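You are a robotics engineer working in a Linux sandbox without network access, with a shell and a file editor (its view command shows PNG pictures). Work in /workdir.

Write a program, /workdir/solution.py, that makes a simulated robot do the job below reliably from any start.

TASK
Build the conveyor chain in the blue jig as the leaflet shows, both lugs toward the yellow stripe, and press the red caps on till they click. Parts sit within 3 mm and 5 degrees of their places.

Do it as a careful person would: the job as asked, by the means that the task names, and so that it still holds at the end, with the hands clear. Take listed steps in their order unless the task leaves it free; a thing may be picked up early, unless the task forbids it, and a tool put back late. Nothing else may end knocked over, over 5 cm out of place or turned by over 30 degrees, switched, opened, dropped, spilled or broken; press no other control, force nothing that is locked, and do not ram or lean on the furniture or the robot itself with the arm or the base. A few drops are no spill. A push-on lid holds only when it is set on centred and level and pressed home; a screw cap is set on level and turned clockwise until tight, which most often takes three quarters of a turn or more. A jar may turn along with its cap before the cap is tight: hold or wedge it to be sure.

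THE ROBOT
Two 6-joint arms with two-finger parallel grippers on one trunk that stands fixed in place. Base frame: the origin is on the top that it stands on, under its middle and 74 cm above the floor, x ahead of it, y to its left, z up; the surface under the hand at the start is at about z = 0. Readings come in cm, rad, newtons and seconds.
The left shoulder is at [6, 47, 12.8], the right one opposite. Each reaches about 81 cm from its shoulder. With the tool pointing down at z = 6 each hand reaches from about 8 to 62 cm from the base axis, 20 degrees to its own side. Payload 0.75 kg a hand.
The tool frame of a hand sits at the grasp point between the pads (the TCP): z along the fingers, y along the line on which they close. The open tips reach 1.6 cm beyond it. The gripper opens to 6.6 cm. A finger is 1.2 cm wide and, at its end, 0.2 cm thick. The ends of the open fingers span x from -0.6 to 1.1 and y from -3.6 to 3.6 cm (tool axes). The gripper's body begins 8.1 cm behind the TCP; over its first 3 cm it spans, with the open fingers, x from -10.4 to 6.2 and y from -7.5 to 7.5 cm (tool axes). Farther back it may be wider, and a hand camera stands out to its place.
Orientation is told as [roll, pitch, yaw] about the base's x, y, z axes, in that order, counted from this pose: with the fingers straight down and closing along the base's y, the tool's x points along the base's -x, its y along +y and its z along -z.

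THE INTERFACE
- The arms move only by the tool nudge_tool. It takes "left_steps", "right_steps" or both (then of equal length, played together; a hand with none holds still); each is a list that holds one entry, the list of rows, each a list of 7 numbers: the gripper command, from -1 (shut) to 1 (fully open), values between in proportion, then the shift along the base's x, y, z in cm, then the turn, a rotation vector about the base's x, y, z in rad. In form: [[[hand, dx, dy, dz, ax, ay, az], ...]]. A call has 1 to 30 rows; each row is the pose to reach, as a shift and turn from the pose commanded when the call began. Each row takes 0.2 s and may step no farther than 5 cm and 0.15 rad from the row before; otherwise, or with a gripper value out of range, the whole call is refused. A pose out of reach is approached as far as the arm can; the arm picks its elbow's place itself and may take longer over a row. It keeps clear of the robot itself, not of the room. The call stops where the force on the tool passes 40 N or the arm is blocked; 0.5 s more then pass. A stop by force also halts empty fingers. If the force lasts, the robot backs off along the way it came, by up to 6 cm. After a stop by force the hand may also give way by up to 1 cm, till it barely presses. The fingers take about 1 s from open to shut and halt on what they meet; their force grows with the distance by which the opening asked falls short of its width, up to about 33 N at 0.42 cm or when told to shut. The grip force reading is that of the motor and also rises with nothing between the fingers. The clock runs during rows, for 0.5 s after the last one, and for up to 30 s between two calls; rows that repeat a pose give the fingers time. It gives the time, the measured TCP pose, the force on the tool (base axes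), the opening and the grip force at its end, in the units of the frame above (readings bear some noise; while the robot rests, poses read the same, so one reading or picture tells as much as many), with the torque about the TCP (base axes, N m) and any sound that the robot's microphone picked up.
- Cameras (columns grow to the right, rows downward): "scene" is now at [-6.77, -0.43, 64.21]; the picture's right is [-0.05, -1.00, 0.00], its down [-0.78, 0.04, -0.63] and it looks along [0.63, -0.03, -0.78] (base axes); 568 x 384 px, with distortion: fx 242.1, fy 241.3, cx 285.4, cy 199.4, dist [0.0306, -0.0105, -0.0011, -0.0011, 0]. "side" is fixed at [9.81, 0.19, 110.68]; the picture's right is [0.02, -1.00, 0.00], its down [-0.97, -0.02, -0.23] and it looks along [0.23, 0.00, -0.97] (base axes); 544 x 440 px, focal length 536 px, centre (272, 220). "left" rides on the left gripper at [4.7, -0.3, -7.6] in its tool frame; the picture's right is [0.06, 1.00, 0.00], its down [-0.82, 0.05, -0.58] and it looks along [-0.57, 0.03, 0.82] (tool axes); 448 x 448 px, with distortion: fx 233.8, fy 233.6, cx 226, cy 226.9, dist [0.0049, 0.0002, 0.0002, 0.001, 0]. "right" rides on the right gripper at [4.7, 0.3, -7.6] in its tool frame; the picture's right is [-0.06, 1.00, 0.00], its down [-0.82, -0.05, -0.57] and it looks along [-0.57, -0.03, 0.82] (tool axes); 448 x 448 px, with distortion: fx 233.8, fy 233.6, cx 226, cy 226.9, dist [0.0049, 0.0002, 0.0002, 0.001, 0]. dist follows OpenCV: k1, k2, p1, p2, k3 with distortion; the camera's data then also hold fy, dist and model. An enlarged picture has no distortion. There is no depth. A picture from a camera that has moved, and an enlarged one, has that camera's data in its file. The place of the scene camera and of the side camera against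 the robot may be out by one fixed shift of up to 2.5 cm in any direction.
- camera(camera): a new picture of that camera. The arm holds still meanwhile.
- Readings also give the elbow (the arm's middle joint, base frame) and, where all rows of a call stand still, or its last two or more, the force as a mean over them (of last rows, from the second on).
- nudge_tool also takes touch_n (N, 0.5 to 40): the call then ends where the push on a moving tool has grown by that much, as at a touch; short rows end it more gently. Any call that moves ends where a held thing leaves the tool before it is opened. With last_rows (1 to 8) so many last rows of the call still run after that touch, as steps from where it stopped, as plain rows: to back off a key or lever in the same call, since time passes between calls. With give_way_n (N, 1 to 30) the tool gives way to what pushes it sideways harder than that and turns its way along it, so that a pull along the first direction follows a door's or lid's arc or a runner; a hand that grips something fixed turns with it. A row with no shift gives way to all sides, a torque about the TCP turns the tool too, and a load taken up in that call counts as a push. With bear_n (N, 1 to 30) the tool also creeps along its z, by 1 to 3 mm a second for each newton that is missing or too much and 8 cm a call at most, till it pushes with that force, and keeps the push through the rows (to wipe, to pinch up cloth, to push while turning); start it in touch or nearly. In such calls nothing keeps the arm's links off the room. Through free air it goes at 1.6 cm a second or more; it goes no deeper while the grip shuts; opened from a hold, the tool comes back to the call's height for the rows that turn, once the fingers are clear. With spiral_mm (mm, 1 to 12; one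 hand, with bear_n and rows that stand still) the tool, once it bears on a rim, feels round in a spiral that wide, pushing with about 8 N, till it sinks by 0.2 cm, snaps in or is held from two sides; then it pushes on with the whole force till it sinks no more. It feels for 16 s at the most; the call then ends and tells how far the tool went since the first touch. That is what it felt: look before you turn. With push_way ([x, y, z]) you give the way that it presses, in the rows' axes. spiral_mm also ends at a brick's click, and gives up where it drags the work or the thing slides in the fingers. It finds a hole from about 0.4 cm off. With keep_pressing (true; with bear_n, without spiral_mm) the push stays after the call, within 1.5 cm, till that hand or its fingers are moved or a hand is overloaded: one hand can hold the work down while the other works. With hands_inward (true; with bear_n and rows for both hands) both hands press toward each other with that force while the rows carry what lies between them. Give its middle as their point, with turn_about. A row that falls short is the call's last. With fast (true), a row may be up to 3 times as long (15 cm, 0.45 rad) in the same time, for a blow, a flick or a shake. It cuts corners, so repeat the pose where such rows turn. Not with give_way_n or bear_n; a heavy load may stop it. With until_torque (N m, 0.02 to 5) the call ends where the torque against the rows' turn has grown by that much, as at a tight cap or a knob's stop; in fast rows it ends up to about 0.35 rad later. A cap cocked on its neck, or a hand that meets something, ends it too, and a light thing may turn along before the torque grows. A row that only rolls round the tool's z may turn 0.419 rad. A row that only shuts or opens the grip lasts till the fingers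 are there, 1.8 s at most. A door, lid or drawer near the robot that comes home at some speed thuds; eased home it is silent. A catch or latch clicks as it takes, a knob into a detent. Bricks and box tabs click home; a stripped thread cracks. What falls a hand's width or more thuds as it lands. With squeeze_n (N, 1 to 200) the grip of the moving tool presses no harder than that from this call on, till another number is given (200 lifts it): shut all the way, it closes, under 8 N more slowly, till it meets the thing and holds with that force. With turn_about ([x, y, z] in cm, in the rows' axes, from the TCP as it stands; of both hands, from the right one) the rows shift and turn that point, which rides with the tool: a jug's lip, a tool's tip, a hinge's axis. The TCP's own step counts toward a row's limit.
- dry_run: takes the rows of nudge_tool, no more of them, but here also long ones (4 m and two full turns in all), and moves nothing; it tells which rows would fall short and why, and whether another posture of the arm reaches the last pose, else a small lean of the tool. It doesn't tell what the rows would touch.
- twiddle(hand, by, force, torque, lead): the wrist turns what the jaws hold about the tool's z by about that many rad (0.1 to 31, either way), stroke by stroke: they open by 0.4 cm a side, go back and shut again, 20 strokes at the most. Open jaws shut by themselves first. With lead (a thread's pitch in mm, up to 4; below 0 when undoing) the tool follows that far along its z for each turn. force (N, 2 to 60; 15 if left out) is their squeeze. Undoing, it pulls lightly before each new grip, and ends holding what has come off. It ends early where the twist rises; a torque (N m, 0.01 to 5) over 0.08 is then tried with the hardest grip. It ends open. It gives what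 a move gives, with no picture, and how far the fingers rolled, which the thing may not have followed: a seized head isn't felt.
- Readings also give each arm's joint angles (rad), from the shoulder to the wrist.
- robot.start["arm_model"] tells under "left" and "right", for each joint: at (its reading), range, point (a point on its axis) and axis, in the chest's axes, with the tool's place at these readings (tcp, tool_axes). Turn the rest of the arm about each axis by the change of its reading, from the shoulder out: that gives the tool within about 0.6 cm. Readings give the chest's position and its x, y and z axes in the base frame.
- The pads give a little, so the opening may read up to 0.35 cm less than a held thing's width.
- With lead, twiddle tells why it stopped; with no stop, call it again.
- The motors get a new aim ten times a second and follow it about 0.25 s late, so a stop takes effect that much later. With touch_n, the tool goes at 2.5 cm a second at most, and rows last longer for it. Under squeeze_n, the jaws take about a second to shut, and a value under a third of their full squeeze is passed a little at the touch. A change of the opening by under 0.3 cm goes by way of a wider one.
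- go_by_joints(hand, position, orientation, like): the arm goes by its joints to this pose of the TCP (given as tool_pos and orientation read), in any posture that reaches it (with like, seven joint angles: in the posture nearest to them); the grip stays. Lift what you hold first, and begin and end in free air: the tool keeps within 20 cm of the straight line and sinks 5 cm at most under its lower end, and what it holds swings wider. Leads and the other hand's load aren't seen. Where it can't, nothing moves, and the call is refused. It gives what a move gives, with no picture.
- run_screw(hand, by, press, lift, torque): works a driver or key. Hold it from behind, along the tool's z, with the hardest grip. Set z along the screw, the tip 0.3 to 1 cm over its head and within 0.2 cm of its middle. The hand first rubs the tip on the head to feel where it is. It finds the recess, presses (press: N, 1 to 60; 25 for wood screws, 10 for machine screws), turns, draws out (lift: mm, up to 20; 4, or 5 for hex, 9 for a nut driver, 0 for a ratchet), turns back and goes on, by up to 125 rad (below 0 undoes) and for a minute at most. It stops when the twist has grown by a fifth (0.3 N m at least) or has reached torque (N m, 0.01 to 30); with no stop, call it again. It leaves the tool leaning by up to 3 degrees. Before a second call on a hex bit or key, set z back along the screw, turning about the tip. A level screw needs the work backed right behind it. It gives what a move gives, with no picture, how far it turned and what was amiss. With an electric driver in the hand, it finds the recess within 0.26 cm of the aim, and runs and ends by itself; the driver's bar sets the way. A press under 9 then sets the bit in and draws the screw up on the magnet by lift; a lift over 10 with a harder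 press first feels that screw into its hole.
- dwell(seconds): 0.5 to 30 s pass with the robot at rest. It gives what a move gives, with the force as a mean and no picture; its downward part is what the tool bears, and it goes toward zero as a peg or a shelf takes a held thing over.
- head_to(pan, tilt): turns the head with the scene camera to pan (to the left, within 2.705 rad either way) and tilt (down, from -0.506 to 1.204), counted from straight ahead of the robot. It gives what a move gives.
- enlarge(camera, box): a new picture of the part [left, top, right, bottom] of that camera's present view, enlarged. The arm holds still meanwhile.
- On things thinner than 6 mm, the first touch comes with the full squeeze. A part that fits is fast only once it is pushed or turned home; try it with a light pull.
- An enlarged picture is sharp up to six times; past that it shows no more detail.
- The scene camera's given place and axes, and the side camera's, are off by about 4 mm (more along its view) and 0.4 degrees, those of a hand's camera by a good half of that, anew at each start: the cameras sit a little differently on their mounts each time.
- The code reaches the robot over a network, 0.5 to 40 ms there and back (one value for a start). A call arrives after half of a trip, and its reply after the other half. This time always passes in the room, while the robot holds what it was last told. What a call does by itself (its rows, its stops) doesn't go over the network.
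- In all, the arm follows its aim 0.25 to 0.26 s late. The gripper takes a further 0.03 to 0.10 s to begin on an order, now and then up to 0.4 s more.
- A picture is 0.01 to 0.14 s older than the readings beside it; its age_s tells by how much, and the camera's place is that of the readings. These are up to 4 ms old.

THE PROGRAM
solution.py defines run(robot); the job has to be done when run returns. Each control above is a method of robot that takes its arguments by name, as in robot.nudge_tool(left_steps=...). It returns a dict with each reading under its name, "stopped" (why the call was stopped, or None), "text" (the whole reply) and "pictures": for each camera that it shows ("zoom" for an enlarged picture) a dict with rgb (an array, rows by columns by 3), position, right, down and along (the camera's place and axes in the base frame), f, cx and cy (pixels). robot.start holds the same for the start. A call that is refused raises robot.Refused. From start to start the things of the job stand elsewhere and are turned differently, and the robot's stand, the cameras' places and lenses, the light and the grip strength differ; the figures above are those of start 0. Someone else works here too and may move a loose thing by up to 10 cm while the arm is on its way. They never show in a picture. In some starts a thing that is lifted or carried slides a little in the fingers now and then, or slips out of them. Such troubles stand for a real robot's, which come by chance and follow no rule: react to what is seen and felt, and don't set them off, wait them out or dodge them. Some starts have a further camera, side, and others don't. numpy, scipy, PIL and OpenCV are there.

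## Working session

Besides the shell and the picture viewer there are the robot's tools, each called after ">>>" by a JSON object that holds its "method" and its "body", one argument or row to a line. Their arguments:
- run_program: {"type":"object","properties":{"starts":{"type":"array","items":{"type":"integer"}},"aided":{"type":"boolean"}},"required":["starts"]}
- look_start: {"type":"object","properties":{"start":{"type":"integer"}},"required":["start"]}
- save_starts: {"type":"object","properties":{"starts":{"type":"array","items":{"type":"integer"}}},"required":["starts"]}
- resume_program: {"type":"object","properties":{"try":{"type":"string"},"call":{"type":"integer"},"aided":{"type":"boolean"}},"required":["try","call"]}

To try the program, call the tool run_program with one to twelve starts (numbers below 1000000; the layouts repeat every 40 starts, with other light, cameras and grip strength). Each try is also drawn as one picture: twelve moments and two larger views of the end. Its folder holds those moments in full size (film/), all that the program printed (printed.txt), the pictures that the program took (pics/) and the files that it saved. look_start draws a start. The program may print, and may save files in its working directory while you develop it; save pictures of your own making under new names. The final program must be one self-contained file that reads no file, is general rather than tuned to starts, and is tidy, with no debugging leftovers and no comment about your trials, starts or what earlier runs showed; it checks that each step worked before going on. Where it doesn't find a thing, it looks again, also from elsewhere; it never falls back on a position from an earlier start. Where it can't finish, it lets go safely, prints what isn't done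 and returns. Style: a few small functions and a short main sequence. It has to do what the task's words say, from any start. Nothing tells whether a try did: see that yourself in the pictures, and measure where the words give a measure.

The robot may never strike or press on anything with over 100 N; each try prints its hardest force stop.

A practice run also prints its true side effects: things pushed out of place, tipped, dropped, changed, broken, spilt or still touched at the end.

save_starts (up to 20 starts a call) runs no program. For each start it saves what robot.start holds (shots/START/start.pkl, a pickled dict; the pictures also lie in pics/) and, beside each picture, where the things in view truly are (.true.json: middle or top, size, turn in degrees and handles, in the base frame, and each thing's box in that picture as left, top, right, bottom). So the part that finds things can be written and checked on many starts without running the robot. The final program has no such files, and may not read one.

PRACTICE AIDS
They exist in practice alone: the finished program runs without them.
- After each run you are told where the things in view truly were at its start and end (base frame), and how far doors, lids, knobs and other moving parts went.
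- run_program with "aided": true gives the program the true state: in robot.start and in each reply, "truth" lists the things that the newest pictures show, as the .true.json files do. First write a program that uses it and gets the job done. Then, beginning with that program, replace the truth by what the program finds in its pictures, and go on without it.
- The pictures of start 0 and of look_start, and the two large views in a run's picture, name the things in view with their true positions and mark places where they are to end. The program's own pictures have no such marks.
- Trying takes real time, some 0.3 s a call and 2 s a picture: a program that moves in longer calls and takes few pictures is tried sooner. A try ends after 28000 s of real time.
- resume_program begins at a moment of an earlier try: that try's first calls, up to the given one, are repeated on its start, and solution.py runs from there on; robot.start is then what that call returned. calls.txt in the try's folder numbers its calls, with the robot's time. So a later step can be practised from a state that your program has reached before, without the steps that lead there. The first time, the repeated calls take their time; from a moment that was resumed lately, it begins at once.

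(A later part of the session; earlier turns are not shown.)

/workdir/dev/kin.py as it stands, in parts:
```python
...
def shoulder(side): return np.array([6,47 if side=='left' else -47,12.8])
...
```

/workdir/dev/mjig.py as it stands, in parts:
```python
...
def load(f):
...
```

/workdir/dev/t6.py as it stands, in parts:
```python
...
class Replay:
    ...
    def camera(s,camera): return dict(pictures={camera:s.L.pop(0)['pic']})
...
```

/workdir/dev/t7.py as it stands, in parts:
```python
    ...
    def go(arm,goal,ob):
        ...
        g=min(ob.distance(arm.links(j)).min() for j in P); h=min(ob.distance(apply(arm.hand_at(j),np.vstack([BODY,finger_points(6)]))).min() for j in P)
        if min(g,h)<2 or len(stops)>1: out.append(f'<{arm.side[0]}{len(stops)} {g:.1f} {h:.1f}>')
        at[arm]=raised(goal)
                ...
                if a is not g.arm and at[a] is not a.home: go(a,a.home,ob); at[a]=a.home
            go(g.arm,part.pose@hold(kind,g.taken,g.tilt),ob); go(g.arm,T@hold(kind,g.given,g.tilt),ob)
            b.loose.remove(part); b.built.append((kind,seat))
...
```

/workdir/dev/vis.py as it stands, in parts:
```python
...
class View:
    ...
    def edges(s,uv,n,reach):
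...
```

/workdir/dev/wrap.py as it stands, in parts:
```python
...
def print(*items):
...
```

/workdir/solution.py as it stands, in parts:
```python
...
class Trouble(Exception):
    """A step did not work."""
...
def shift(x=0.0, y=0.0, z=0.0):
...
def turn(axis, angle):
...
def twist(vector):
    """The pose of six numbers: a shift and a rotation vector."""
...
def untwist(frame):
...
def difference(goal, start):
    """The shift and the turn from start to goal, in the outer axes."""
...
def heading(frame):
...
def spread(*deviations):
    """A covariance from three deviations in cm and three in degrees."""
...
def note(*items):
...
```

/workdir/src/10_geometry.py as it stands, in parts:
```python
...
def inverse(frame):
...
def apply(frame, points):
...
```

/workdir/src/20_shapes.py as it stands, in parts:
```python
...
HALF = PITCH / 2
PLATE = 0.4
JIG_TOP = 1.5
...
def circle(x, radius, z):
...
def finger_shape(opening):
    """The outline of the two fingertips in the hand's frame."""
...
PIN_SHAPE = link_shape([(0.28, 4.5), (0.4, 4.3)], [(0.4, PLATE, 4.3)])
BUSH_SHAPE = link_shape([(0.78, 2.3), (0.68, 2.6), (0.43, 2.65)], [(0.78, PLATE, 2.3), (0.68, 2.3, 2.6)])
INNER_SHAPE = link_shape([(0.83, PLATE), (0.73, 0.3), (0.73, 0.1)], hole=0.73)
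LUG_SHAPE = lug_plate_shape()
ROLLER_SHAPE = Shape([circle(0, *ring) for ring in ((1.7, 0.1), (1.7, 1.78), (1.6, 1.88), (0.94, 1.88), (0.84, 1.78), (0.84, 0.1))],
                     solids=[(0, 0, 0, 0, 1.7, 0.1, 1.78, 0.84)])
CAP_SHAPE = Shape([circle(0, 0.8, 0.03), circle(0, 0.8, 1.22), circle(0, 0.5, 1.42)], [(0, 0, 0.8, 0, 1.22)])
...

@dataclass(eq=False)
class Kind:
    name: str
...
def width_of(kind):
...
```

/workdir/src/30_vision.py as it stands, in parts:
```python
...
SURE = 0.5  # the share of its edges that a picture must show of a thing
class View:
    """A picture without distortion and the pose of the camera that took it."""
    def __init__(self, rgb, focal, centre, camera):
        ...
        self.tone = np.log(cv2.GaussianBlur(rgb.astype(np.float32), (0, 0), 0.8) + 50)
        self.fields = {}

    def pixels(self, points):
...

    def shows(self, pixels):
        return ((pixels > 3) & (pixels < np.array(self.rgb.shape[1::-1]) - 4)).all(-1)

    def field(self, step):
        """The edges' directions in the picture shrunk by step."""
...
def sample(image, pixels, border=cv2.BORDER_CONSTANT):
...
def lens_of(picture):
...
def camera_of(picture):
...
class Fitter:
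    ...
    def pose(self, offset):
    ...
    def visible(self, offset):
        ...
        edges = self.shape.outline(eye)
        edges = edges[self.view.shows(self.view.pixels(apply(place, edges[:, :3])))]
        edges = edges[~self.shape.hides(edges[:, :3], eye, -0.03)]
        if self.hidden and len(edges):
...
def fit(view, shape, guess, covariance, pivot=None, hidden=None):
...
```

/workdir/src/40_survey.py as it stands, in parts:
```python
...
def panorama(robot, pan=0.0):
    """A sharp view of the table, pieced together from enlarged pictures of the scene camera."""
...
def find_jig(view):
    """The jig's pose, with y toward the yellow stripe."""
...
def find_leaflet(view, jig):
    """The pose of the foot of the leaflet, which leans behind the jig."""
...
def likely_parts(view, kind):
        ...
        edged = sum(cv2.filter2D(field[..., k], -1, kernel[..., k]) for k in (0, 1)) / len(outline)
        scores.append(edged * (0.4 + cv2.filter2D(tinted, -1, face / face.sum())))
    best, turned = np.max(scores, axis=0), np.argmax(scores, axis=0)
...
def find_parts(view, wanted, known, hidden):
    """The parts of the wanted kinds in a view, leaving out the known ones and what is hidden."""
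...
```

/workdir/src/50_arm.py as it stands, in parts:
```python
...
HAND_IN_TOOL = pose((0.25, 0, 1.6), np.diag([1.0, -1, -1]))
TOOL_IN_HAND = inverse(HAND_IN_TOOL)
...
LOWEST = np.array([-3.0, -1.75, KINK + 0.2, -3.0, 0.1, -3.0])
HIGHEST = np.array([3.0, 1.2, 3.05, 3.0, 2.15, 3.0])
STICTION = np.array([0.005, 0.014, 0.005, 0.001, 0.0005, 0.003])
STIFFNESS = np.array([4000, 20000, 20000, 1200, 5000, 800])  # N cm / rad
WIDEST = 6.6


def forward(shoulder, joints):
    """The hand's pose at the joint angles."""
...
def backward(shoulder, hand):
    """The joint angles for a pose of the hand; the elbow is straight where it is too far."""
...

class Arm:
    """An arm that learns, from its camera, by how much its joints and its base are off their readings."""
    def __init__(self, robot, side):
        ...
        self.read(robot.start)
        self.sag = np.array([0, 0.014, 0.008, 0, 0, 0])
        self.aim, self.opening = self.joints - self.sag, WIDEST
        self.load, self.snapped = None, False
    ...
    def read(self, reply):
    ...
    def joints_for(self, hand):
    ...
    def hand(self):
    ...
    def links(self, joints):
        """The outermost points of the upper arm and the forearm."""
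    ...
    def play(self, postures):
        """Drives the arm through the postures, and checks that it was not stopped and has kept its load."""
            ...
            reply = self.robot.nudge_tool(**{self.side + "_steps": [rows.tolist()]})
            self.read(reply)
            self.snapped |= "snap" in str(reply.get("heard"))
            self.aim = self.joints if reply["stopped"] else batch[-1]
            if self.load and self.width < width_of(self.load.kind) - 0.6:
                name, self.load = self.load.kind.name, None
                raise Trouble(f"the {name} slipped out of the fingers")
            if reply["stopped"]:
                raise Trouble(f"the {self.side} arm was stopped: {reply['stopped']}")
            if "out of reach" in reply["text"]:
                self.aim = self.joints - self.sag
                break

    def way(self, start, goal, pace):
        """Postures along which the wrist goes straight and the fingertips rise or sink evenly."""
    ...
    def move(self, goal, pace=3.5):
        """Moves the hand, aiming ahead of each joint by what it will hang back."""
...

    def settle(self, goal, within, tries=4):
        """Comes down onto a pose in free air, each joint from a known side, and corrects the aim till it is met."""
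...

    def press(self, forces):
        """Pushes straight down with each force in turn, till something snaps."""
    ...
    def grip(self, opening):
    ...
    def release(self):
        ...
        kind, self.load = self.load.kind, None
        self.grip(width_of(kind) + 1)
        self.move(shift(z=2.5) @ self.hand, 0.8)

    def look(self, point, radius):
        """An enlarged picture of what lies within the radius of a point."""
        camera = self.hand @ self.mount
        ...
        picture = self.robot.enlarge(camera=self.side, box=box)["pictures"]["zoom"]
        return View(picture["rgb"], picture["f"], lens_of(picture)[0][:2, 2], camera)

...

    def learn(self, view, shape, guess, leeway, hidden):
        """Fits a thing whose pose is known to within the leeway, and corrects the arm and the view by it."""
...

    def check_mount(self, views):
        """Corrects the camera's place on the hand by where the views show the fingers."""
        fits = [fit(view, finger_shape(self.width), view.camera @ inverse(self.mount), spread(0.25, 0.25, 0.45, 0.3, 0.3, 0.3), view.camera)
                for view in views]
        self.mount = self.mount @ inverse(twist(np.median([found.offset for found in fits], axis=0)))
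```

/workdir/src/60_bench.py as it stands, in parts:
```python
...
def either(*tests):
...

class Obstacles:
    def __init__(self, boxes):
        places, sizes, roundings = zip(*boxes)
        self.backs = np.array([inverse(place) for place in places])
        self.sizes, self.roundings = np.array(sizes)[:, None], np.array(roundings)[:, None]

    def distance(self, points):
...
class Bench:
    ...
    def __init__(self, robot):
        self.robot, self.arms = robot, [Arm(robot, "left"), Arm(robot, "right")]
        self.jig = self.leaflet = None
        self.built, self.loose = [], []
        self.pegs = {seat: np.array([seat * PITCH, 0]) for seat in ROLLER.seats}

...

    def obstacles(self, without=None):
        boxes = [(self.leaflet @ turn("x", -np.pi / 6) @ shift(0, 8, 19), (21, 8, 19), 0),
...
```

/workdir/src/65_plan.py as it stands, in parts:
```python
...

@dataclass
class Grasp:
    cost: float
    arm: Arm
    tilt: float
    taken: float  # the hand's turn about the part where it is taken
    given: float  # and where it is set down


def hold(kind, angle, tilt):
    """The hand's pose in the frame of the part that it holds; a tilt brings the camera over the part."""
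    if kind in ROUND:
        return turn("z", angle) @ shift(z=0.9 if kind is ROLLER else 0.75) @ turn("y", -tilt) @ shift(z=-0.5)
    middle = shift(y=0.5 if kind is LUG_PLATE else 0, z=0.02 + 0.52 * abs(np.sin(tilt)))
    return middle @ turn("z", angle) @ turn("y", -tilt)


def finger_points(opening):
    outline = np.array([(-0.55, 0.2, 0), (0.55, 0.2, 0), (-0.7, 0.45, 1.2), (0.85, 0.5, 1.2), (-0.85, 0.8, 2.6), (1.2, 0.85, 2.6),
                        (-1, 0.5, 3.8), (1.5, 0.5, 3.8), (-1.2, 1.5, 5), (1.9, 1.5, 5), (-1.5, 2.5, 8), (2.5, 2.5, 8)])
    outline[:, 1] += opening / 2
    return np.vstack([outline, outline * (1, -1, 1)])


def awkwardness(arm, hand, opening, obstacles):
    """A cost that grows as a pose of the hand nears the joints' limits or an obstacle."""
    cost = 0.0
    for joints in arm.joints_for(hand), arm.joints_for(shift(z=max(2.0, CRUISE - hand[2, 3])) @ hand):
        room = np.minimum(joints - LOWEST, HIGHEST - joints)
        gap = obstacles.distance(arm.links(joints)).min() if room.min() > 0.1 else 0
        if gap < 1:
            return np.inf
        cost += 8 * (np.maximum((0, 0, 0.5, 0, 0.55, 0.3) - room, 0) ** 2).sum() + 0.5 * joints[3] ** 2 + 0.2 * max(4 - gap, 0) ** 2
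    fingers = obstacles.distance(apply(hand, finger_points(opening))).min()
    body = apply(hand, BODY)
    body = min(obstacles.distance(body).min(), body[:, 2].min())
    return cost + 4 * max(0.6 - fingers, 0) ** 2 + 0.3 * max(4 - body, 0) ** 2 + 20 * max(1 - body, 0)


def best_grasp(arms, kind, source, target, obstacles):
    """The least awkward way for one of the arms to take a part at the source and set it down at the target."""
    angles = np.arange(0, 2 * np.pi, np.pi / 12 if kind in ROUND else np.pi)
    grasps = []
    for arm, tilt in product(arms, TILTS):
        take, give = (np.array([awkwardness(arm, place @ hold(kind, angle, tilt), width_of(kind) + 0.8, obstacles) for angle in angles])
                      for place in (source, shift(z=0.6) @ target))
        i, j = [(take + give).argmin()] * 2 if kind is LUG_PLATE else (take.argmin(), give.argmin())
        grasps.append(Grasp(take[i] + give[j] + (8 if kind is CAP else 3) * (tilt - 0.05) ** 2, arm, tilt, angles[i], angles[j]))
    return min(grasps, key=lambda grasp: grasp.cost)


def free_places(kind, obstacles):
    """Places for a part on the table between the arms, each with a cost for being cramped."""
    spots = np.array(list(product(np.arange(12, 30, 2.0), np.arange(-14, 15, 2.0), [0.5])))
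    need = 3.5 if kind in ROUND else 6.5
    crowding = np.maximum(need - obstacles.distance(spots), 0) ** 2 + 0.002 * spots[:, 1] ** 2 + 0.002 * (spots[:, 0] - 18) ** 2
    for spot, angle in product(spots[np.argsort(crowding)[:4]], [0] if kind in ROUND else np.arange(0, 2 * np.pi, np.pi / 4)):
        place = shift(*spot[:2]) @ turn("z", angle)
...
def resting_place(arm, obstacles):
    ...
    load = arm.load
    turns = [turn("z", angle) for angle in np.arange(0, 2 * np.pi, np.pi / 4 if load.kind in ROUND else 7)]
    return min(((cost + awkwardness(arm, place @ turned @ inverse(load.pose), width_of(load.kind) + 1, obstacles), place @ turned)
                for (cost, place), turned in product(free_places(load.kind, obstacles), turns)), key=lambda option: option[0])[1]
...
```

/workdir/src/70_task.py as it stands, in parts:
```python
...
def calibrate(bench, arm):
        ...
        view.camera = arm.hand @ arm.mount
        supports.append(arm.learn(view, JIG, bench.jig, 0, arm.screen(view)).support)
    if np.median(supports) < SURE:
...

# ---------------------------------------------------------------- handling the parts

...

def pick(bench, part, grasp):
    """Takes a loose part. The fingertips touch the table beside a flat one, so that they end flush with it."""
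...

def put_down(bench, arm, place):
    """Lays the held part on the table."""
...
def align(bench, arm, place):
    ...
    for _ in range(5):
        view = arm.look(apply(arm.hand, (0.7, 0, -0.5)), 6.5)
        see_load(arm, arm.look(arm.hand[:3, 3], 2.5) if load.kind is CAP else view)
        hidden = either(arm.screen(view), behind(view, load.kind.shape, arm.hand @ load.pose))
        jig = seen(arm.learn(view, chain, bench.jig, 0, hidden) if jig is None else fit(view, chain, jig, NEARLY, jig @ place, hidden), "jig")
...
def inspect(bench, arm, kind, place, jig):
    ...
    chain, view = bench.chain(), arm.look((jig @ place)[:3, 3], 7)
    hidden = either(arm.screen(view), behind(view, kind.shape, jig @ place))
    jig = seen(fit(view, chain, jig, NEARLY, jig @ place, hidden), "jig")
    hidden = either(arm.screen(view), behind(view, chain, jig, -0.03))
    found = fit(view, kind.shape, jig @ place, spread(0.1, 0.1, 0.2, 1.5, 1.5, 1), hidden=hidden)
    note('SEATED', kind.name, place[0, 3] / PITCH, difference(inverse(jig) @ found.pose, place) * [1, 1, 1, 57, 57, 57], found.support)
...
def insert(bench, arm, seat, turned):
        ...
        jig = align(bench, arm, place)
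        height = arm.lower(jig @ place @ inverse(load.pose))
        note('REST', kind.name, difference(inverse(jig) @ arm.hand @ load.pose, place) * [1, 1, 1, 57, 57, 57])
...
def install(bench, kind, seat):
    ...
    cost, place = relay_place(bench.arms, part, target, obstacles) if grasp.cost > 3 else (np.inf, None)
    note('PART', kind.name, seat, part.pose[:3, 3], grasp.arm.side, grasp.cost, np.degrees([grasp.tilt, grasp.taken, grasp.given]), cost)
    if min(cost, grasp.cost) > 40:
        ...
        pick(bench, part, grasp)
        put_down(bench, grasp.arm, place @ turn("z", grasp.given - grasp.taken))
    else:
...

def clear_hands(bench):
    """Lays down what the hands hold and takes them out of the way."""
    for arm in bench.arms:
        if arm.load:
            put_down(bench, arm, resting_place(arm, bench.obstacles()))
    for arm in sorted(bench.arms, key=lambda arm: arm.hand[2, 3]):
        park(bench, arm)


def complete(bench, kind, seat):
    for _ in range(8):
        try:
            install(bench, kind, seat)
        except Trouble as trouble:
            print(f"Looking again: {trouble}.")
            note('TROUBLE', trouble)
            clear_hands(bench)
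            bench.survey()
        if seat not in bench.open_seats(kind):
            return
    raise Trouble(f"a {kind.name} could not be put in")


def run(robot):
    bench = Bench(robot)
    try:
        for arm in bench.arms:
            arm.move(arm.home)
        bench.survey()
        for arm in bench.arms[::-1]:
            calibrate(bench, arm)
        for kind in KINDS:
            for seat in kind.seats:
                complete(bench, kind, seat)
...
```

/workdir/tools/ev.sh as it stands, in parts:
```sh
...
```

View /workdir/view/a.png

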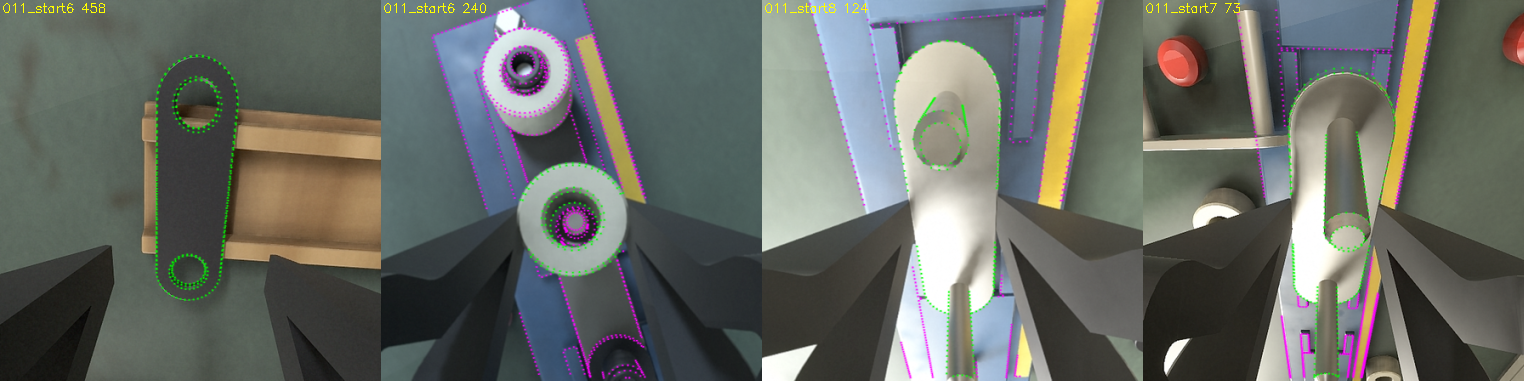

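```bash
cd /workdir && cat > tools/jj.py <<'E'
"""jj.py RUN side first last: commanded (last row) and measured joints, mrad"""
exec(open('/workdir/dev/lib.py').read())
def track(run,side):
    start,R,S=pickle.load(open(f'/workdir/runs/{run}/log.pkl','rb')); sh=np.array([6,47 if side=='left' else -47,12.8])
    def q_of(r):
        axes = Rotation.from_euler("xyz", r[side+"_orientation"]).as_matrix() @ np.diag([-1, 1, -1]); return backward(sh,pose(r[side+'_tool_pos'],axes)@HAND_IN_TOOL)
    C=forward(sh,q_of(start)-[0,.014,.008,0,0,0])@TOOL_IN_HAND
    for i,(n,o,r) in enumerate(R):
        if side+'_steps' in o:
            P=[pose(C[:3,3]+row[1:4],Rotation.from_rotvec(row[4:]).as_matrix()@C[:3,:3]) for row in o[side+'_steps'][0]]; C=P[-1]
            yield i+1,np.array([backward(sh,p@HAND_IN_TOOL) for p in P]),q_of(r),r
            if r['stopped']: C=forward(sh,q_of(r))@TOOL_IN_HAND
if __name__=='__main__':
  p=None
  for i,c,q,r in track(*sys.argv[1:3]):
    if int(sys.argv[3])<=i<=int(sys.argv[4]): print(i,len(c),'q',q[:3].round(2),'dcmd',np.round(1000*(c[-1]-p[0])[:5]).astype(int),'dq',np.round(1000*(q-p[1])[:5]).astype(int),'q-cmd',np.round(1000*(q-c[-1])).astype(int),'back',np.round(1000*(c[0]-c[-1])[:3]).astype(int),r[sys.argv[2]+'_contact_force'])
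    p=c[-1],q
E
python tools/jj.py 011_start4 left 102 108; python tools/jj.py 011_start10 right 473 478;  python tools/jj.py 011_start8 right 130 138; grep -m7 "PART" runs/011_start0/out.txt | tail -1; python tools/sh.py 011_start0 201,204 0 2 0.8
```

```text
102 24 q [-0.99  0.87  0.63] dcmd [ -11  378 -623 -153 -370] dq [  -2  365 -644 -152 -347] q-cmd [ 8 24 -3  3 17  8] back [   6 -347  628] [-8.1, 12.1, -3.4]
103 5 q [-0.99  0.86  0.71] dcmd [  0 -33  77  -3 -61] dq [  0  -9  81  -5 -73] q-cmd [ 8 48  0  1  5 -2] back [ 15  33 -29] [9.2, -14.3, -0.6]
105 5 q [-0.99  0.85  0.78] dcmd [  5  18  57 -19 -61] dq [  5 -11  73 -18 -68] q-cmd [ 8 20 16  2 -2  0] back [ 15 -34 -26] [-0.8, 1.2, -0.2]
106 5 q [-0.99  0.85  0.74] dcmd [  0   0 -16  -1   7] dq [ -1   2 -41   1  17] q-cmd [ 7 21 -9  3  9 -8] back [ 15 -34 -26] [0.9, -1.5, 1.7]
107 5 q [-0.99  0.85  0.8 ] dcmd [  1  -1  25  -1 -11] dq [  4   0  54  -3 -33] q-cmd [  9  23  20   1 -13   3] back [ 15 -34 -26] [5.6, -6.4, 1.2]
108 5 q [-0.99  0.84  0.77] dcmd [ -3  -2 -29   2  22] dq [ -8 -15 -29   6  31] q-cmd [ 4 10 20  5 -4  0] back [ 15 -34 -26] [-2.1, 2.9, 0.1]
473 5 q [0.97 0.84 0.78] dcmd [-10   1  68   8 -56] dq [ -2  -1  61   3 -62] q-cmd [ 4  8 15 -9 -3  4] back [ 15 -34 -27] [2.3, 1.1, 0.9]
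475 5 q [0.97 0.86 0.77] dcmd [ -6  14   6  18 -17] dq [ -4  20  -5  14 -12] q-cmd [  5  14   5 -13   1  12] back [ 15 -35 -25] [-3.3, -5.1, -0.6]
476 5 q [0.96 0.86 0.79] dcmd [-2 -6 11  4 -5] dq [-1 -3 20  8 -9] q-cmd [  6  17  14 -10  -3   6] back [ 15 -35 -25] [3.8, 5.4, 0.5]
477 5 q [0.97 0.85 0.8 ] dcmd [ 0 -3 -9 -4  4] dq [  2 -11   9  -5  -9] q-cmd [  8   9  33 -11 -17   8] back [ 15 -35 -25] [3.7, 4.6, 1.3]
478 5 q [0.96 0.86 0.76] dcmd [ -2   8 -19   1  14] dq [ -5   8 -38   4  27] q-cmd [ 5  9 13 -9 -3  8] back [ 15 -35 -25] [1.8, 1.6, 2.1]
130 5 q [1.   0.74 1.06] dcmd [  0   3 -15  -3   4] dq [  1  -1 -20  -7   9] q-cmd [  5  21 -48  10  63 -17] back [ 15 -37 -21] [0.5, 3.2, 0.8]
131 5 q [1.   0.74 1.07] dcmd [0 4 5 4 0] dq [-1  2  7  6  2] q-cmd [  4  19 -46  11  65 -17] back [ 15 -37 -21] [-2.1, -2.5, 1.0]
132 5 q [1.   0.74 1.06] dcmd [ 0  1 -2 -2  0] dq [ 1  0 -6 -1 -1] q-cmd [  5  18 -49  12  64 -17] back [ 15 -37 -21] [-0.1, 1.3, 1.8]
133 5 q [1.   0.75 1.06] dcmd [-1  1  3 -1  0] dq [-1  3  1 -1  1] q-cmd [  4  20 -51  12  65 -20] back [ 15 -37 -21] [0.5, 1.8, 1.6]
135 5 q [1.   0.75 1.06] dcmd [ 2 -1  1 -5  2] dq [ 3  3 -6 -4  5] q-cmd [  5  24 -57  14  69 -22] back [ 15 -37 -21] [0.9, 1.2, 0.0]
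136 5 q [1.   0.74 1.07] dcmd [-1 -4  4  1  0] dq [-3 -8 10  3 -3] q-cmd [  3  20 -51  16  66 -23] back [ 15 -37 -21] [1.4, 2.2, 1.6]
137 5 q [1.   0.75 1.06] dcmd [ 2  4 -4 -2  0] dq [ 2  5 -6 -1  2] q-cmd [  3  21 -52  17  68 -25] back [ 15 -37 -21] [-0.2, 1.2, 0.8]
138 5 q [1.   0.75 1.07] dcmd [ 0 -1  2 -1  0] dq [ 0  1  6 -1 -1] q-cmd [  2  23 -47  17  67 -26] back [ 15 -37 -21] [-3.7, -5.5, 0.3]
 196 PART roller -1.50 [ 48.33 -16.68   0.  ] right 1.53 [ 35. 315. 165.] inf
```

View /workdir/view/a.png

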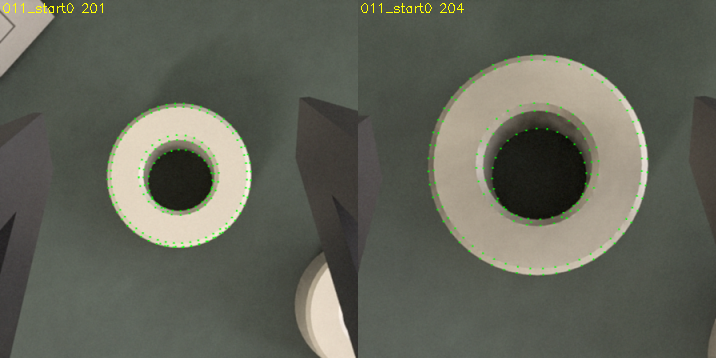

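```bash
cd /workdir && cat > dev/w2.py <<'E'
exec(open('/workdir/dev/lib.py').read())
B=np.array([*product((-3,3),(-7.5,7.5),(9.7,13)),*product([6],(-1.5,1.5),(8,11)),*product((-10.7,),(-2.5,2.5),(11.3,15))])
ims=[]
for s,cam in ((0,'side'),(0,'scene'),(17,'scene')):
    st=pickle.load(open(f'shots/{s}/start.pkl','rb')); p=st['pictures'][cam]
    class R: start=st
    a=Arm(R,'right'); uv=cv2.projectPoints(apply(inverse(camera_of(p))@a.hand,B),np.zeros(3),np.zeros(3),*lens_of(p))[0][:,0]
    c=uv.mean(0); M=np.array([[2.2,0,220-2.2*c[0]],[0,2.2,220-2.2*c[1]]]); im=cv2.warpAffine((255*(p['rgb']/255.)**.6).astype(np.uint8),M,(440,440),flags=cv2.INTER_CUBIC)
    for (u,v),b in zip(uv@M[:,:2].T+M[:,2],B): cv2.circle(im,(int(u),int(v)),2,(255,0,0) if b[0]<-5 else (0,255,0) if b[0]>5 else (255,255,0),-1)
    ims.append(im)
grid(ims,'view/a.png',3,1,['','',''])
E
python dev/w2.py; bash tools/o.sh 011_start10 565 640 130 | grep -E "PART"; bash tools/o.sh 011_start7 150 170 130 | grep PART
```

```text
 579 PART cap -.50 [-2.19 3.14 -. ] left 67.19 [-25. 120. 225.] 67.29
 592 PART cap -.50 [31.75 1.32 . ] left .91 [10. . 75.] inf
 615 PART cap -.50 [-2.11 3.17 -. ] left 66.79 [-25. 120. 225.] 66.89
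 626 PART cap -.50 [-2.09 3.17 -. ] left 66.99 [-25. 120. 225.] 67.09
 637 PART cap -.50 [-2.11 3.17 -. ] left 66.92 [-25. 120. 225.] 67.02
 166 PART pin link 1 [31.82 -59.85 . ] left inf [-25. . 180.] inf
```

View /workdir/view/a.png

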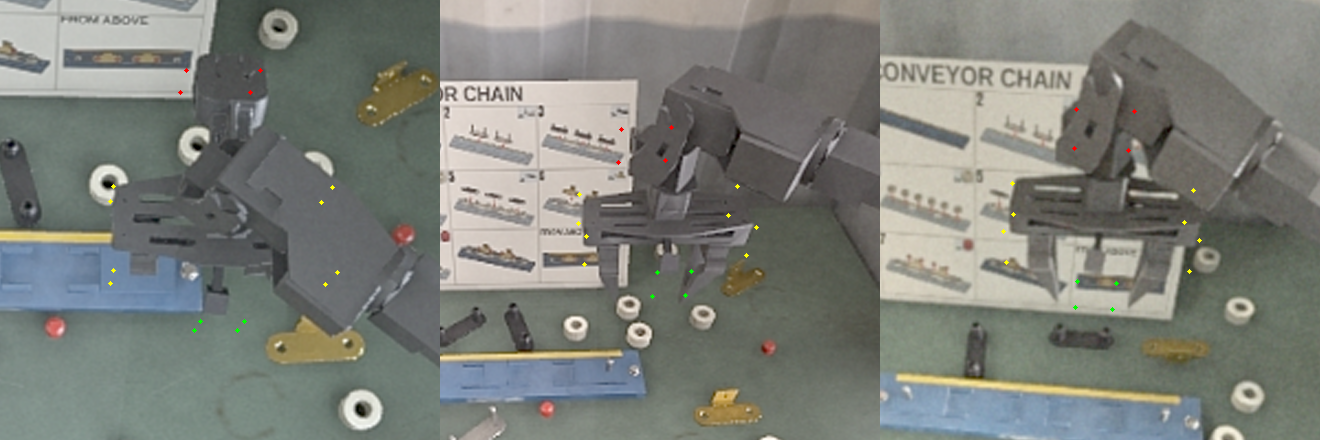

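```bash
cd /workdir
python - <<'E'
p='/workdir/src/20_shapes.py'; s=open(p).read()
a=s.index("@dataclass(eq=False)\nclass Kind")
s=s[:a]+'''@dataclass
class Handle:
    middle: tuple       # the point of the part between the fingers
    width: float
    bottom: float       # the height to which the fingertips reach down
    angles: tuple       # the hand's turns about it, in degrees, from which its camera sees the part


@dataclass(eq=False)
class Kind:
    name: str
    shape: Shape
    radius: float
    turns: int          # in how many turns about the upright it looks the same
    handle: Handle
    seats: tuple        # its places along the jig, in pitches
    level: float        # the height of its underside there
    depth: float        # how far it slides down there, from the top of what guides it
    face: float         # the height of its flat top face
    tint: tuple         # that face against the table: log ratios of red, of blue and of brightness
    stock: float = 0.0  # the height at which it is supplied


SIDEWAYS = (-100, -90, -70, -50, 50, 70, 90, 100)
PIN_LINK = Kind("pin link", PIN_SHAPE, 4.55, 2, Handle((-HALF, 0, 2.2), 0.8, 0.8, SIDEWAYS),
                (-1, 1), JIG_TOP, 0.4, PLATE, (0.17, 0.04, 0.2))
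BUSH_LINK = Kind("bush link", BUSH_SHAPE, 4.55, 2, Handle((-HALF, 0, 1.4), 1.6, 0.6, SIDEWAYS),
                 (2, -2, 0), JIG_TOP + 0.4, 4.1, PLATE, (0.15, 0.13, -0.7))
ROLLER = Kind("roller", ROLLER_SHAPE, 1.7, 24, Handle((0, 0, 0.9), 3.4, 0.2, (0,)),
              (-2.5, -1.5, -0.5, 0.5, 1.5, 2.5), JIG_TOP + 0.8, 2.3, 1.8, (0.15, 0.04, 0.8))
INNER_PLATE = Kind("inner plate", INNER_SHAPE, 4.55, 2, Handle((0, 0, 0.2), 2.8, -0.7, (0,)),
                   (2, 0, -2), JIG_TOP + 2.7, 0.4, PLATE, (0.14, 0.12, -0.45), 1.4)
LUG_PLATE = Kind("lug plate", LUG_SHAPE, 4.55, 1, Handle((0, 2.2, 1.5), 0.4, 0.65, (0, 180)),
                 (-1, 1), JIG_TOP + 3.1, 1.4, PLATE, (0.32, -0.6, 0.1))
CAP = Kind("cap", CAP_SHAPE, 0.8, 24, Handle((0, 0, 0.7), 1.6, 0.2, (0,)),
           (-1.5, -0.5, 0.5, 1.5), JIG_TOP + 3.8, 0.7, 1.22, (1.2, 0.1, -0.5))
KINDS = PIN_LINK, BUSH_LINK, ROLLER, INNER_PLATE, LUG_PLATE, CAP
ROUND = ROLLER, CAP


@dataclass(eq=False)
class Part:
    kind: Kind
    pose: np.ndarray
'''
open(p,'w').write(s)

p='/workdir/src/40_survey.py'; s=open(p).read()
s=s.replace("edged * (0.4 + cv2","edged * ((0.1 if kind is CAP else 0.4) + cv2")
open(p,'w').write(s)

p='/workdir/src/50_arm.py'; s=open(p).read()
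s=s.replace("""        self.sag = np.array([0, 0.014, 0.008, 0, 0, 0])
""","").replace("STIFFNESS = ","SAG = np.array([0, 0.014, 0.008, 0, 0, 0])\nSTIFFNESS = ")
a=s.index("            self.read(reply)\n            self.snapped"); b=s.index("    def way(")
s=s[:a]+'''            self.snapped |= "snap" in str(reply.get("heard"))
            short = reply["stopped"] or "out of reach" in reply["text"]
            self.read(self.robot.dwell(seconds=1) if short else reply)
            self.aim = self.joints - SAG if short else batch[-1]
            if self.load and self.width < 0.35 * self.load.kind.handle.width:
                name, self.load = self.load.kind.name, None
                raise Trouble(f"the {name} slipped out of the fingers")
            if short:
                raise Trouble(f"the {self.side} arm fell short ({reply['stopped'] or 'out of reach'})")

'''+s[b:]
a=s.index("    def settle("); b=s.index("    def press(")
s=s[:a]+'''    def settle(self, goal, within):
        """Comes down onto a pose in free air, each joint from a known side, and corrects the aim till it is met."""
        target = self.joints_for(goal)
        rise = self.joints_for(shift(z=0.4) @ goal) - target
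        side, last = np.copysign(1, rise), 0
        start, end = target + rise + side * (STICTION + 0.005), target - side * STICTION
        for gain in 0.9, 0.8, 0.6, 0.5, 0.5, 0.5:
            self.play([start, *np.linspace(start, end, 3), end])
            miss = difference(self.hand, goal)
            if min(miss[2], last) > within + 0.45:
                raise Trouble(f"something is in the way of the {self.side} hand")
            self.aim, last = self.aim + gain * (self.joints - target), miss[2]
            if np.hypot(*miss[:2]) < within and abs(miss[2]) < within + 0.08 and np.linalg.norm(miss[3:]) < within / 5:
                return

    def lower(self, goal, point=(0, 0, 0)):
        """Sinks by short steps, which press only lightly, and tells how far above its goal a point came to rest."""
        height = apply(self.hand - goal, point)[2]
        while True:
            wanted = max(height - 0.9, -0.35)
            self.move(shift(z=wanted) @ goal, 0.4)
            height = apply(self.hand - goal, point)[2]
            if height > wanted + 0.35 or wanted < -0.1:
                return height

'''+s[b:]
s=s.replace("self.sag","SAG").replace("self.grip(width_of(kind) + 1)","self.grip(opening_for(kind))")
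s=s.replace('''class Arm:''','''def opening_for(kind):
    return max(kind.handle.width + 1.2, 3.0)


class Arm:''')
open(p,'w').write(s)

p='/workdir/src/60_bench.py'; s=open(p).read()
s=s.replace('''class Obstacles:
    def __init__(self, boxes):
''','''class Obstacles:
    """Things to keep clear of, and poses of the hand that led to trouble."""

    def __init__(self, boxes, shunned=()):
        self.shunned = shunned
''')
s=s.replace("""        self.built, self.loose = [], []
""","""        self.built, self.loose, self.rack, self.ghosts, self.shunned = [], [], [], [], []
""").replace("self.jig = self.leaflet = None","self.jig = self.leaflet = self.eye = None")
a=s.index("    def obstacles(")
s=s[:a]+'''    def fixtures(self):
        """The leaflet, the walls behind it and to its right, and the robot's pole and bases."""
        boxes = [(self.leaflet @ turn("x", -np.pi / 6) @ shift(0, 8, 19), (21, 8, 19), 0),
                 (self.leaflet @ shift(y=30), (100, 10, 100), 0), (shift(y=self.jig[1, 3] - 75), (100, 10, 100), 0),
                 (shift(), (0, 0, 3), 5.5), (shift(-1), (0, 0, 70), 4)]
        return boxes + [(shift(*arm.shoulder[:2] + arm.errors[6:8]), (0, 0, top), radius)
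                        for arm in self.arms for top, radius in ((2, 10.5), (8, 7), (20, 5))]

    def obstacles(self, without=None):
        boxes = self.fixtures() + self.rack + blocks(self.chain(), self.jig)
        for part in self.loose:
            if part is not without:
                boxes += blocks(part.kind.shape, part.pose)
        return Obstacles(boxes, self.shunned)

    def scene_views(self):
        """Views of the table from the head, with their heights counted from the jig's foot."""
        for pan in 0.0, 0.25, -0.25:
            view = panorama(self.robot, pan)
            if self.jig is None:
                jig = find_jig(view)
                if jig is None:
                    continue
                self.eye = view.camera[:3, 3] - (0, 0, jig[2, 3])
                self.jig = shift(*jig[:2, 3]) @ turn("z", heading(jig))
            view.camera[2, 3] = self.eye[2]
            if self.leaflet is None:
                self.leaflet = find_leaflet(view, self.jig)
            yield view

    def search(self, views):
        """Goes through the views till every part is accounted for."""
        for view in views:
            fixtures = Obstacles(self.fixtures())
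            hidden = either(self.covered(view), view.screen, lambda points: fixtures.distance(points) < 0.3)
            self.loose += find_parts(view, self.missing(), self.loose + self.ghosts, hidden)
            if not self.missing():
                break
'''
open(p,'w').write(s)

p='/workdir/src/65_plan.py'; s=open(p).read()
a=s.index("BODY ="); b=s.index("def finger_points")
s=s[:a]+'''BODY = np.array([*product((-3, 3), (-7.5, -3.7, 0, 3.7, 7.5), [9.7]), *product((-3, 3), (-7.5, 7.5), [13]), (6, 0, 8), (6, 0, 11),
                 *product((-11, -7), (-2.5, 2.5), (11, 15)), *product((-3, 3), (-3, 3), [24])])


@dataclass
class Grasp:
    cost: float
    arm: Arm
    hold: np.ndarray  # the hand's pose in the frame of the part
    turned: float     # by how much the part ends turned on its place


def hold(handle, angle, tilt, height):
    """The hand's pose on a part that lies at a height; a tilt brings the camera over the part."""
    length = (handle.middle[2] - max(handle.bottom, -height - 0.1) - 0.52 * abs(np.sin(tilt))) / np.cos(tilt)
    return shift(*handle.middle) @ turn("z", np.radians(angle)) @ turn("y", -tilt) @ shift(z=-length)


'''+s[b:]
a=s.index("def awkwardness"); b=s.index("def free_places")
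s=s[:a]+'''def awkwardness(arm, hand, opening, obstacles):
    """A cost that grows as a pose of the hand nears the joints' limits or an obstacle."""
    cost = 0.0
    for height, ease in (0, (0, 0, 0.75, 0, 0.55, 0.3)), (max(2.0, CRUISE - hand[2, 3]), (0, 0, 0.45, 0, 0.4, 0.2)):
        joints = arm.joints_for(shift(z=height) @ hand)
        room = np.minimum(joints - LOWEST, HIGHEST - joints)
        gap = obstacles.distance(arm.links(joints)).min() if room.min() > 0.1 else 0
        if gap < 1:
            return np.inf
        cost += 12 * (np.maximum(ease - room, 0) ** 2).sum() + 0.5 * joints[3] ** 2 + 0.2 * max(4 - gap, 0) ** 2
    for other in obstacles.shunned:
        cost += 2 * np.exp(-((difference(hand, other) / (4, 4, 20, 0.4, 0.4, 0.6)) ** 2).sum())
    fingers = obstacles.distance(apply(hand, finger_points(opening))).min()
    body = apply(hand, BODY)
    body = min(obstacles.distance(body).min(), body[:, 2].min())
    return cost + 4 * max(0.5 - fingers, 0) ** 2 + 0.3 * max(4 - body, 0) ** 2 + 20 * max(1 - body, 0)


def best_grasp(arms, kind, source, target, obstacles):
    """The least awkward way for one of the arms to take a part at the source and set it down at the target."""
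    turns = np.arange(kind.turns) * 2 * np.pi / kind.turns
    grasps = []
    for arm, angle, tilt in product(arms, kind.handle.angles, TILTS):
        holds = [turn("z", turned) @ hold(kind.handle, angle, tilt, source[2, 3]) for turned in turns]
        take, give = (np.array([awkwardness(arm, place @ held, opening_for(kind), obstacles) for held in holds])
                      for place in (source, shift(z=0.6) @ target))
        cost = take.min() + give.min() + (5 if kind is CAP else 3) * (tilt - 0.05) ** 2 + 0.3 * np.sin(np.radians(2 * angle)) ** 2
        grasps.append(Grasp(cost, arm, holds[take.argmin()], turns[give.argmin()] - turns[take.argmin()]))
    return min(grasps, key=lambda grasp: grasp.cost)


'''+s[b:]
s=s.replace("width_of(load.kind) + 1","opening_for(load.kind)")
s=s.replace("""    need = 3.5 if kind in ROUND else 6.5
    crowding = np.maximum(need - obstacles""","""    crowding = np.maximum(kind.radius + 2 - obstacles""").replace("[0] if kind in ROUND else np.arange(0, 2 * np.pi, np.pi / 4)):","np.arange(0, 2 * np.pi / kind.turns, np.pi / 4)):")
s=s.replace("np.arange(0, 2 * np.pi, np.pi / 4 if load.kind in ROUND else 7)]","np.arange(load.kind.turns) * 2 * np.pi / load.kind.turns]")
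open(p,'w').write(s)

# the fingers' mask now belongs to the view
p='/workdir/src/30_vision.py'; s=open(p).read()
s=s.replace("""        self.fields = {}
""","""        self.fields, self.mask = {}, np.zeros(rgb.shape[:2], np.uint8)
""").replace('''    def field(self, step):''','''    def screen(self, points):
        """Which points lie behind the mask."""
        return sample(self.mask, self.pixels(points)[None])[0] > 0

    def field(self, step):''').replace("""        edges = edges[self.view.shows(self.view.pixels(apply(place, edges[:, :3])))]
""","""        edges = edges[self.view.shows(apply(place, edges[:, :3]))]
""")
a=s.index("    def shows("); b=s.index("    def field(")
s=s[:a]+'''    def shows(self, points):
        return sample(self.clear, self.pixels(points)[None])[0] > 0

'''+s[b:]
s=s.replace("self.fields, self.mask = {}, np.zeros(rgb.shape[:2], np.uint8)","self.clear = np.pad(np.ones(np.subtract(rgb.shape[:2], 8), np.uint8), 4)\n        self.fields = {}")
open(p,'w').write(s)
p='/workdir/src/60_bench.py'; s=open(p).read(); s=s.replace("view.screen, ",""); open(p,'w').write(s)
p='/workdir/src/50_arm.py'; s=open(p).read()
a=s.index('        return View(picture["rgb"]'); b=s.index("    def learn(")
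s=s[:a]+'''        view = View(picture["rgb"], picture["f"], lens_of(picture)[0][:2, 2], camera)
        for side in (-1, 1) if mask_fingers else ():
            pixels = view.pixels(apply(self.hand, (FINGER + (0, self.width / 2, 0)) * (1, side, 1)))
            cv2.fillConvexPoly(view.clear, cv2.convexHull(np.round(pixels).astype(np.int32)), 0)
        return view

'''+s[b:]
s=s.replace("def look(self, point, radius):","def look(self, point, radius, mask_fingers=True):").replace("leeway, hidden):","leeway, hidden=None):")
s=s.replace("WIDEST = 6.6\n","WIDEST = 6.6\nFINGER = np.array([(-0.6, -0.04, -0.05), (0.6, -0.04, -0.05), (0.65, 0.3, -0.05), (2.5, 2.1, 7), (1.5, 3, 8.5), (-1.5, -0.04, 8)])\n")
a=s.index("    def check_mount(")
s=s[:a]+'''    def check_mount(self, views):
        """Corrects the camera's place on the hand by where the views show the fingers."""
        fits = [fit(View(view.rgb, view.focal, view.centre, view.camera), finger_shape(self.width), view.camera @ inverse(self.mount),
                    spread(0.25, 0.25, 0.45, 0.3, 0.3, 0.3), view.camera) for view in views]
        self.mount = self.mount @ inverse(twist(np.median([found.offset for found in fits], axis=0)))
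'''
s=s.replace(", mask_fingers=True","").replace("for side in (-1, 1) if mask_fingers else ():","for side in -1, 1:").replace("within the radius of a point.","within the radius of a point, with the fingers masked.")
open(p,'w').write(s)

p='/workdir/src/70_task.py'; s=open(p).read()
s=s.replace(", 0, arm.screen(view)).support",", 0).support")
a=s.index("# ---------------------------------------------------------------- handling the parts")
s=s[:a]+'''def hand_views(bench):
    """Views of the table around the jig from the hands."""
    for arm, (dx, dy) in product(bench.arms, ((4, 17), (-10, 17))):
        arm.opening = WIDEST
        travel(bench, arm, shift(*bench.jig[:2, 3] + (dx, arm.sign * dy), 15) @ turn("z", -arm.sign * np.pi / 2) @ turn("y", -0.6))
        yield arm.look(apply(arm.hand, (0, 0, -5)), 50)


def survey(bench):
    """Finds the jig and the loose parts with the head, and with the hands what the head does not see."""
    bench.loose = []
    bench.search(bench.scene_views())
    if bench.jig is None:
        raise Trouble("the jig is not found")
    for arm in bench.arms[::-1]:
        if not arm.errors.any():
            calibrate(bench, arm)
    if bench.missing():
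        bench.search(hand_views(bench))
    bench.rack = bench.rack or [(part.pose @ shift(x, 0, -0.7), (0.4, 4, 0.7), 0)
                                for part in bench.loose if part.kind is INNER_PLATE for x in (-2.3, 2.3)]


'''+s[a:]
a=s.index("def pick("); b=s.index("def put_down(")
s=s[:a]+'''def locate(bench, arm, part):
    """The pose of a loose part under the hand. One that seems to lie on the rack may lie farther off, on the table."""
    kind, ray = part.kind, part.pose[:3, 3] - bench.eye
    view = arm.look(part.pose[:3, 3], kind.radius + 3)
    leeway = spread(0.4, 0.4, 0, 0, 0, 0 if kind in ROUND else 3)
    found = arm.learn(view, kind.shape, part.pose, leeway, bench.covered(view))
    if found.support < SURE and kind.stock:
        part.pose = shift(*ray * -part.pose[2, 3] / ray[2]) @ part.pose
        found = arm.learn(view, kind.shape, part.pose, leeway, bench.covered(view))
    return seen(found, kind.name)


def pick(bench, part, grasp):
    """Takes a loose part."""
    arm, kind = grasp.arm, part.kind
    travel(bench, arm, shift(z=7) @ part.pose @ grasp.hold)
    place = locate(bench, arm, part)
    arm.opening = opening_for(kind)
    arm.move(shift(z=2.5) @ place @ grasp.hold, 1.5)
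    arm.settle(shift(z=2) @ place @ grasp.hold, 0.3)
    view = arm.look(place[:3, 3], kind.radius + 1.5)
    place = seen(fit(view, kind.shape, place, NEARLY, hidden=bench.covered(view)), kind.name)
    arm.settle(shift(z=0.6) @ place @ grasp.hold, 0.12)
    arm.move(place @ grasp.hold, 0.4)
    note('PICK', kind.name, untwist(inverse(place @ grasp.hold) @ arm.hand) * [1, 1, 1, 57, 57, 57])
    arm.grip(0)
    if abs(arm.width - kind.handle.width + 0.1) > 0.26:
        raise Trouble(f"the fingers missed the {kind.name}")
    bench.loose.remove(part)
    held = inverse(arm.hand) @ place
    arm.load = Part(kind, shift(y=-apply(held, kind.handle.middle)[1]) @ held)


def see_load(arm, view):
    """Finds how the held part lies in the fingers now; it may have slid."""
    load = arm.load
    fits = [fit(view, load.kind.shape, arm.hand @ load.pose, leeway, arm.hand)
            for leeway in (spread(0.15, 0.08, 0.15, 1, 2, 1.5), spread(0.5, 0.08, 0.6, 1.5, 8, 4))]
    load.pose = inverse(arm.hand) @ seen(fits[int(fits[1].support > fits[0].support + 0.05)], f"held {load.kind.name}")
    note('HELD', untwist(load.pose) * [1, 1, 1, 57, 57, 57])


'''+s[b:]
s=s.replace("view = arm.look(apply(arm.hand, (0.7, 0, -0.5)), 6.5)","view = arm.look(apply(arm.hand, load.pose[:3, 3] + (0.7, 0, 0)), 6.5)")
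s=s.replace("hidden = either(arm.screen(view), behind(view, load.kind.shape, arm.hand @ load.pose))","hidden = behind(view, load.kind.shape, arm.hand @ load.pose)")
s=s.replace("""    hidden = either(arm.screen(view), behind(view, kind.shape, jig @ place))
    jig = seen(fit(view, chain, jig, NEARLY, jig @ place, hidden), "jig")
    hidden = either(arm.screen(view), behind(view, chain, jig, -0.03))
""","""    jig = seen(fit(view, chain, jig, NEARLY, jig @ place, behind(view, kind.shape, jig @ place)), "jig")
""").replace("1.5, 1.5, 1), hidden=hidden)","1.5, 1.5, 1), hidden=behind(view, chain, jig, -0.03))")
s=s.replace("height = arm.lower(jig @ place @ inverse(load.pose))","height = arm.lower(jig @ place @ inverse(load.pose), load.pose[:3, 3])")
s=s.replace("np.degrees([grasp.tilt, grasp.taken, grasp.given])","np.degrees([np.arcsin(grasp.hold[2, 0]), heading(grasp.hold), grasp.turned])").replace("grasp.given - grasp.taken","grasp.turned")
a=s.index("def clear_hands("); b=s.index("def run(")
s=s[:a]+'''def clear_hands(bench):
    """Lays down what the hands hold and takes them out of the way."""
    for arm in sorted(bench.arms * 3, key=lambda arm: arm.hand[2, 3]):
        try:
            if arm.load:
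                put_down(bench, arm, resting_place(arm, bench.obstacles()))
            if arm.opening == 0:
                arm.grip(min(arm.width + 1.2, WIDEST))
            park(bench, arm)
        except Trouble as trouble:
            print(f"While clearing the hands, {trouble}.")


def complete(bench, kind, seat):
    """Works on one seat till its part is in, and looks anew after each trouble."""
    for _ in range(8):
        try:
            if not any(part.kind is kind for part in bench.loose):
                clear_hands(bench)
                survey(bench)
            install(bench, kind, seat)
        except Trouble as trouble:
            print(f"Looking again, as {trouble}.")
            note('TROUBLE', trouble)
            bench.shunned.append(min((arm.hand for arm in bench.arms), key=lambda hand: hand[2, 3]))
            clear_hands(bench)
            bench.loose = []
        if seat not in bench.open_seats(kind):
            return
    raise Trouble(f"a {kind.name} could not be put in")


'''+s[b:]
s=s.replace("""        for arm in bench.arms:
            arm.move(arm.home)
        bench.survey()
        for arm in bench.arms[::-1]:
            calibrate(bench, arm)
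""","""        for arm in bench.arms:
            arm.move(arm.home)
""")
open(p,'w').write(s)
E
grep -n "screen\|width_of\|radius_of" src/*; python tools/build.py; python -m pyflakes solution.py 2>&1 | head
sed -i 's/hold(kind,g.taken,g.tilt)/g.hold/; s/T@hold(kind,g.given,g.tilt)/T@turn("z",g.turned)@g.hold/; s/if min(g,h)<2 or len(stops)>1/if min(g,h)<1.5/' dev/t7.py
python dev/t7.py 0 1 2 3 4 5 6 7 8 9 > /tmp/a.txt & python dev/t7.py 10 11 12 13 14 15 16 17 18 19 > /tmp/b.txt; wait; cat /tmp/a.txt /tmp/b.txt
```

```text
1286 lines
python3.13: No module named pyflakes
0 10 R R R
1 5 R
2 5 
3 6 R
4 6 R
5 7 R
6 6 R
7 6 R
8 8 R R
9 5 
10 6 R
11 7 R
12 4 
13 8 R R
14 11 R R R
15 6 R
16 8 R R
17 7 roller[ 55. -19.] 4.1/4.6 <r1 6.1 0.7> <r2 10.4 0.7>
18 6 R
19 5 
```

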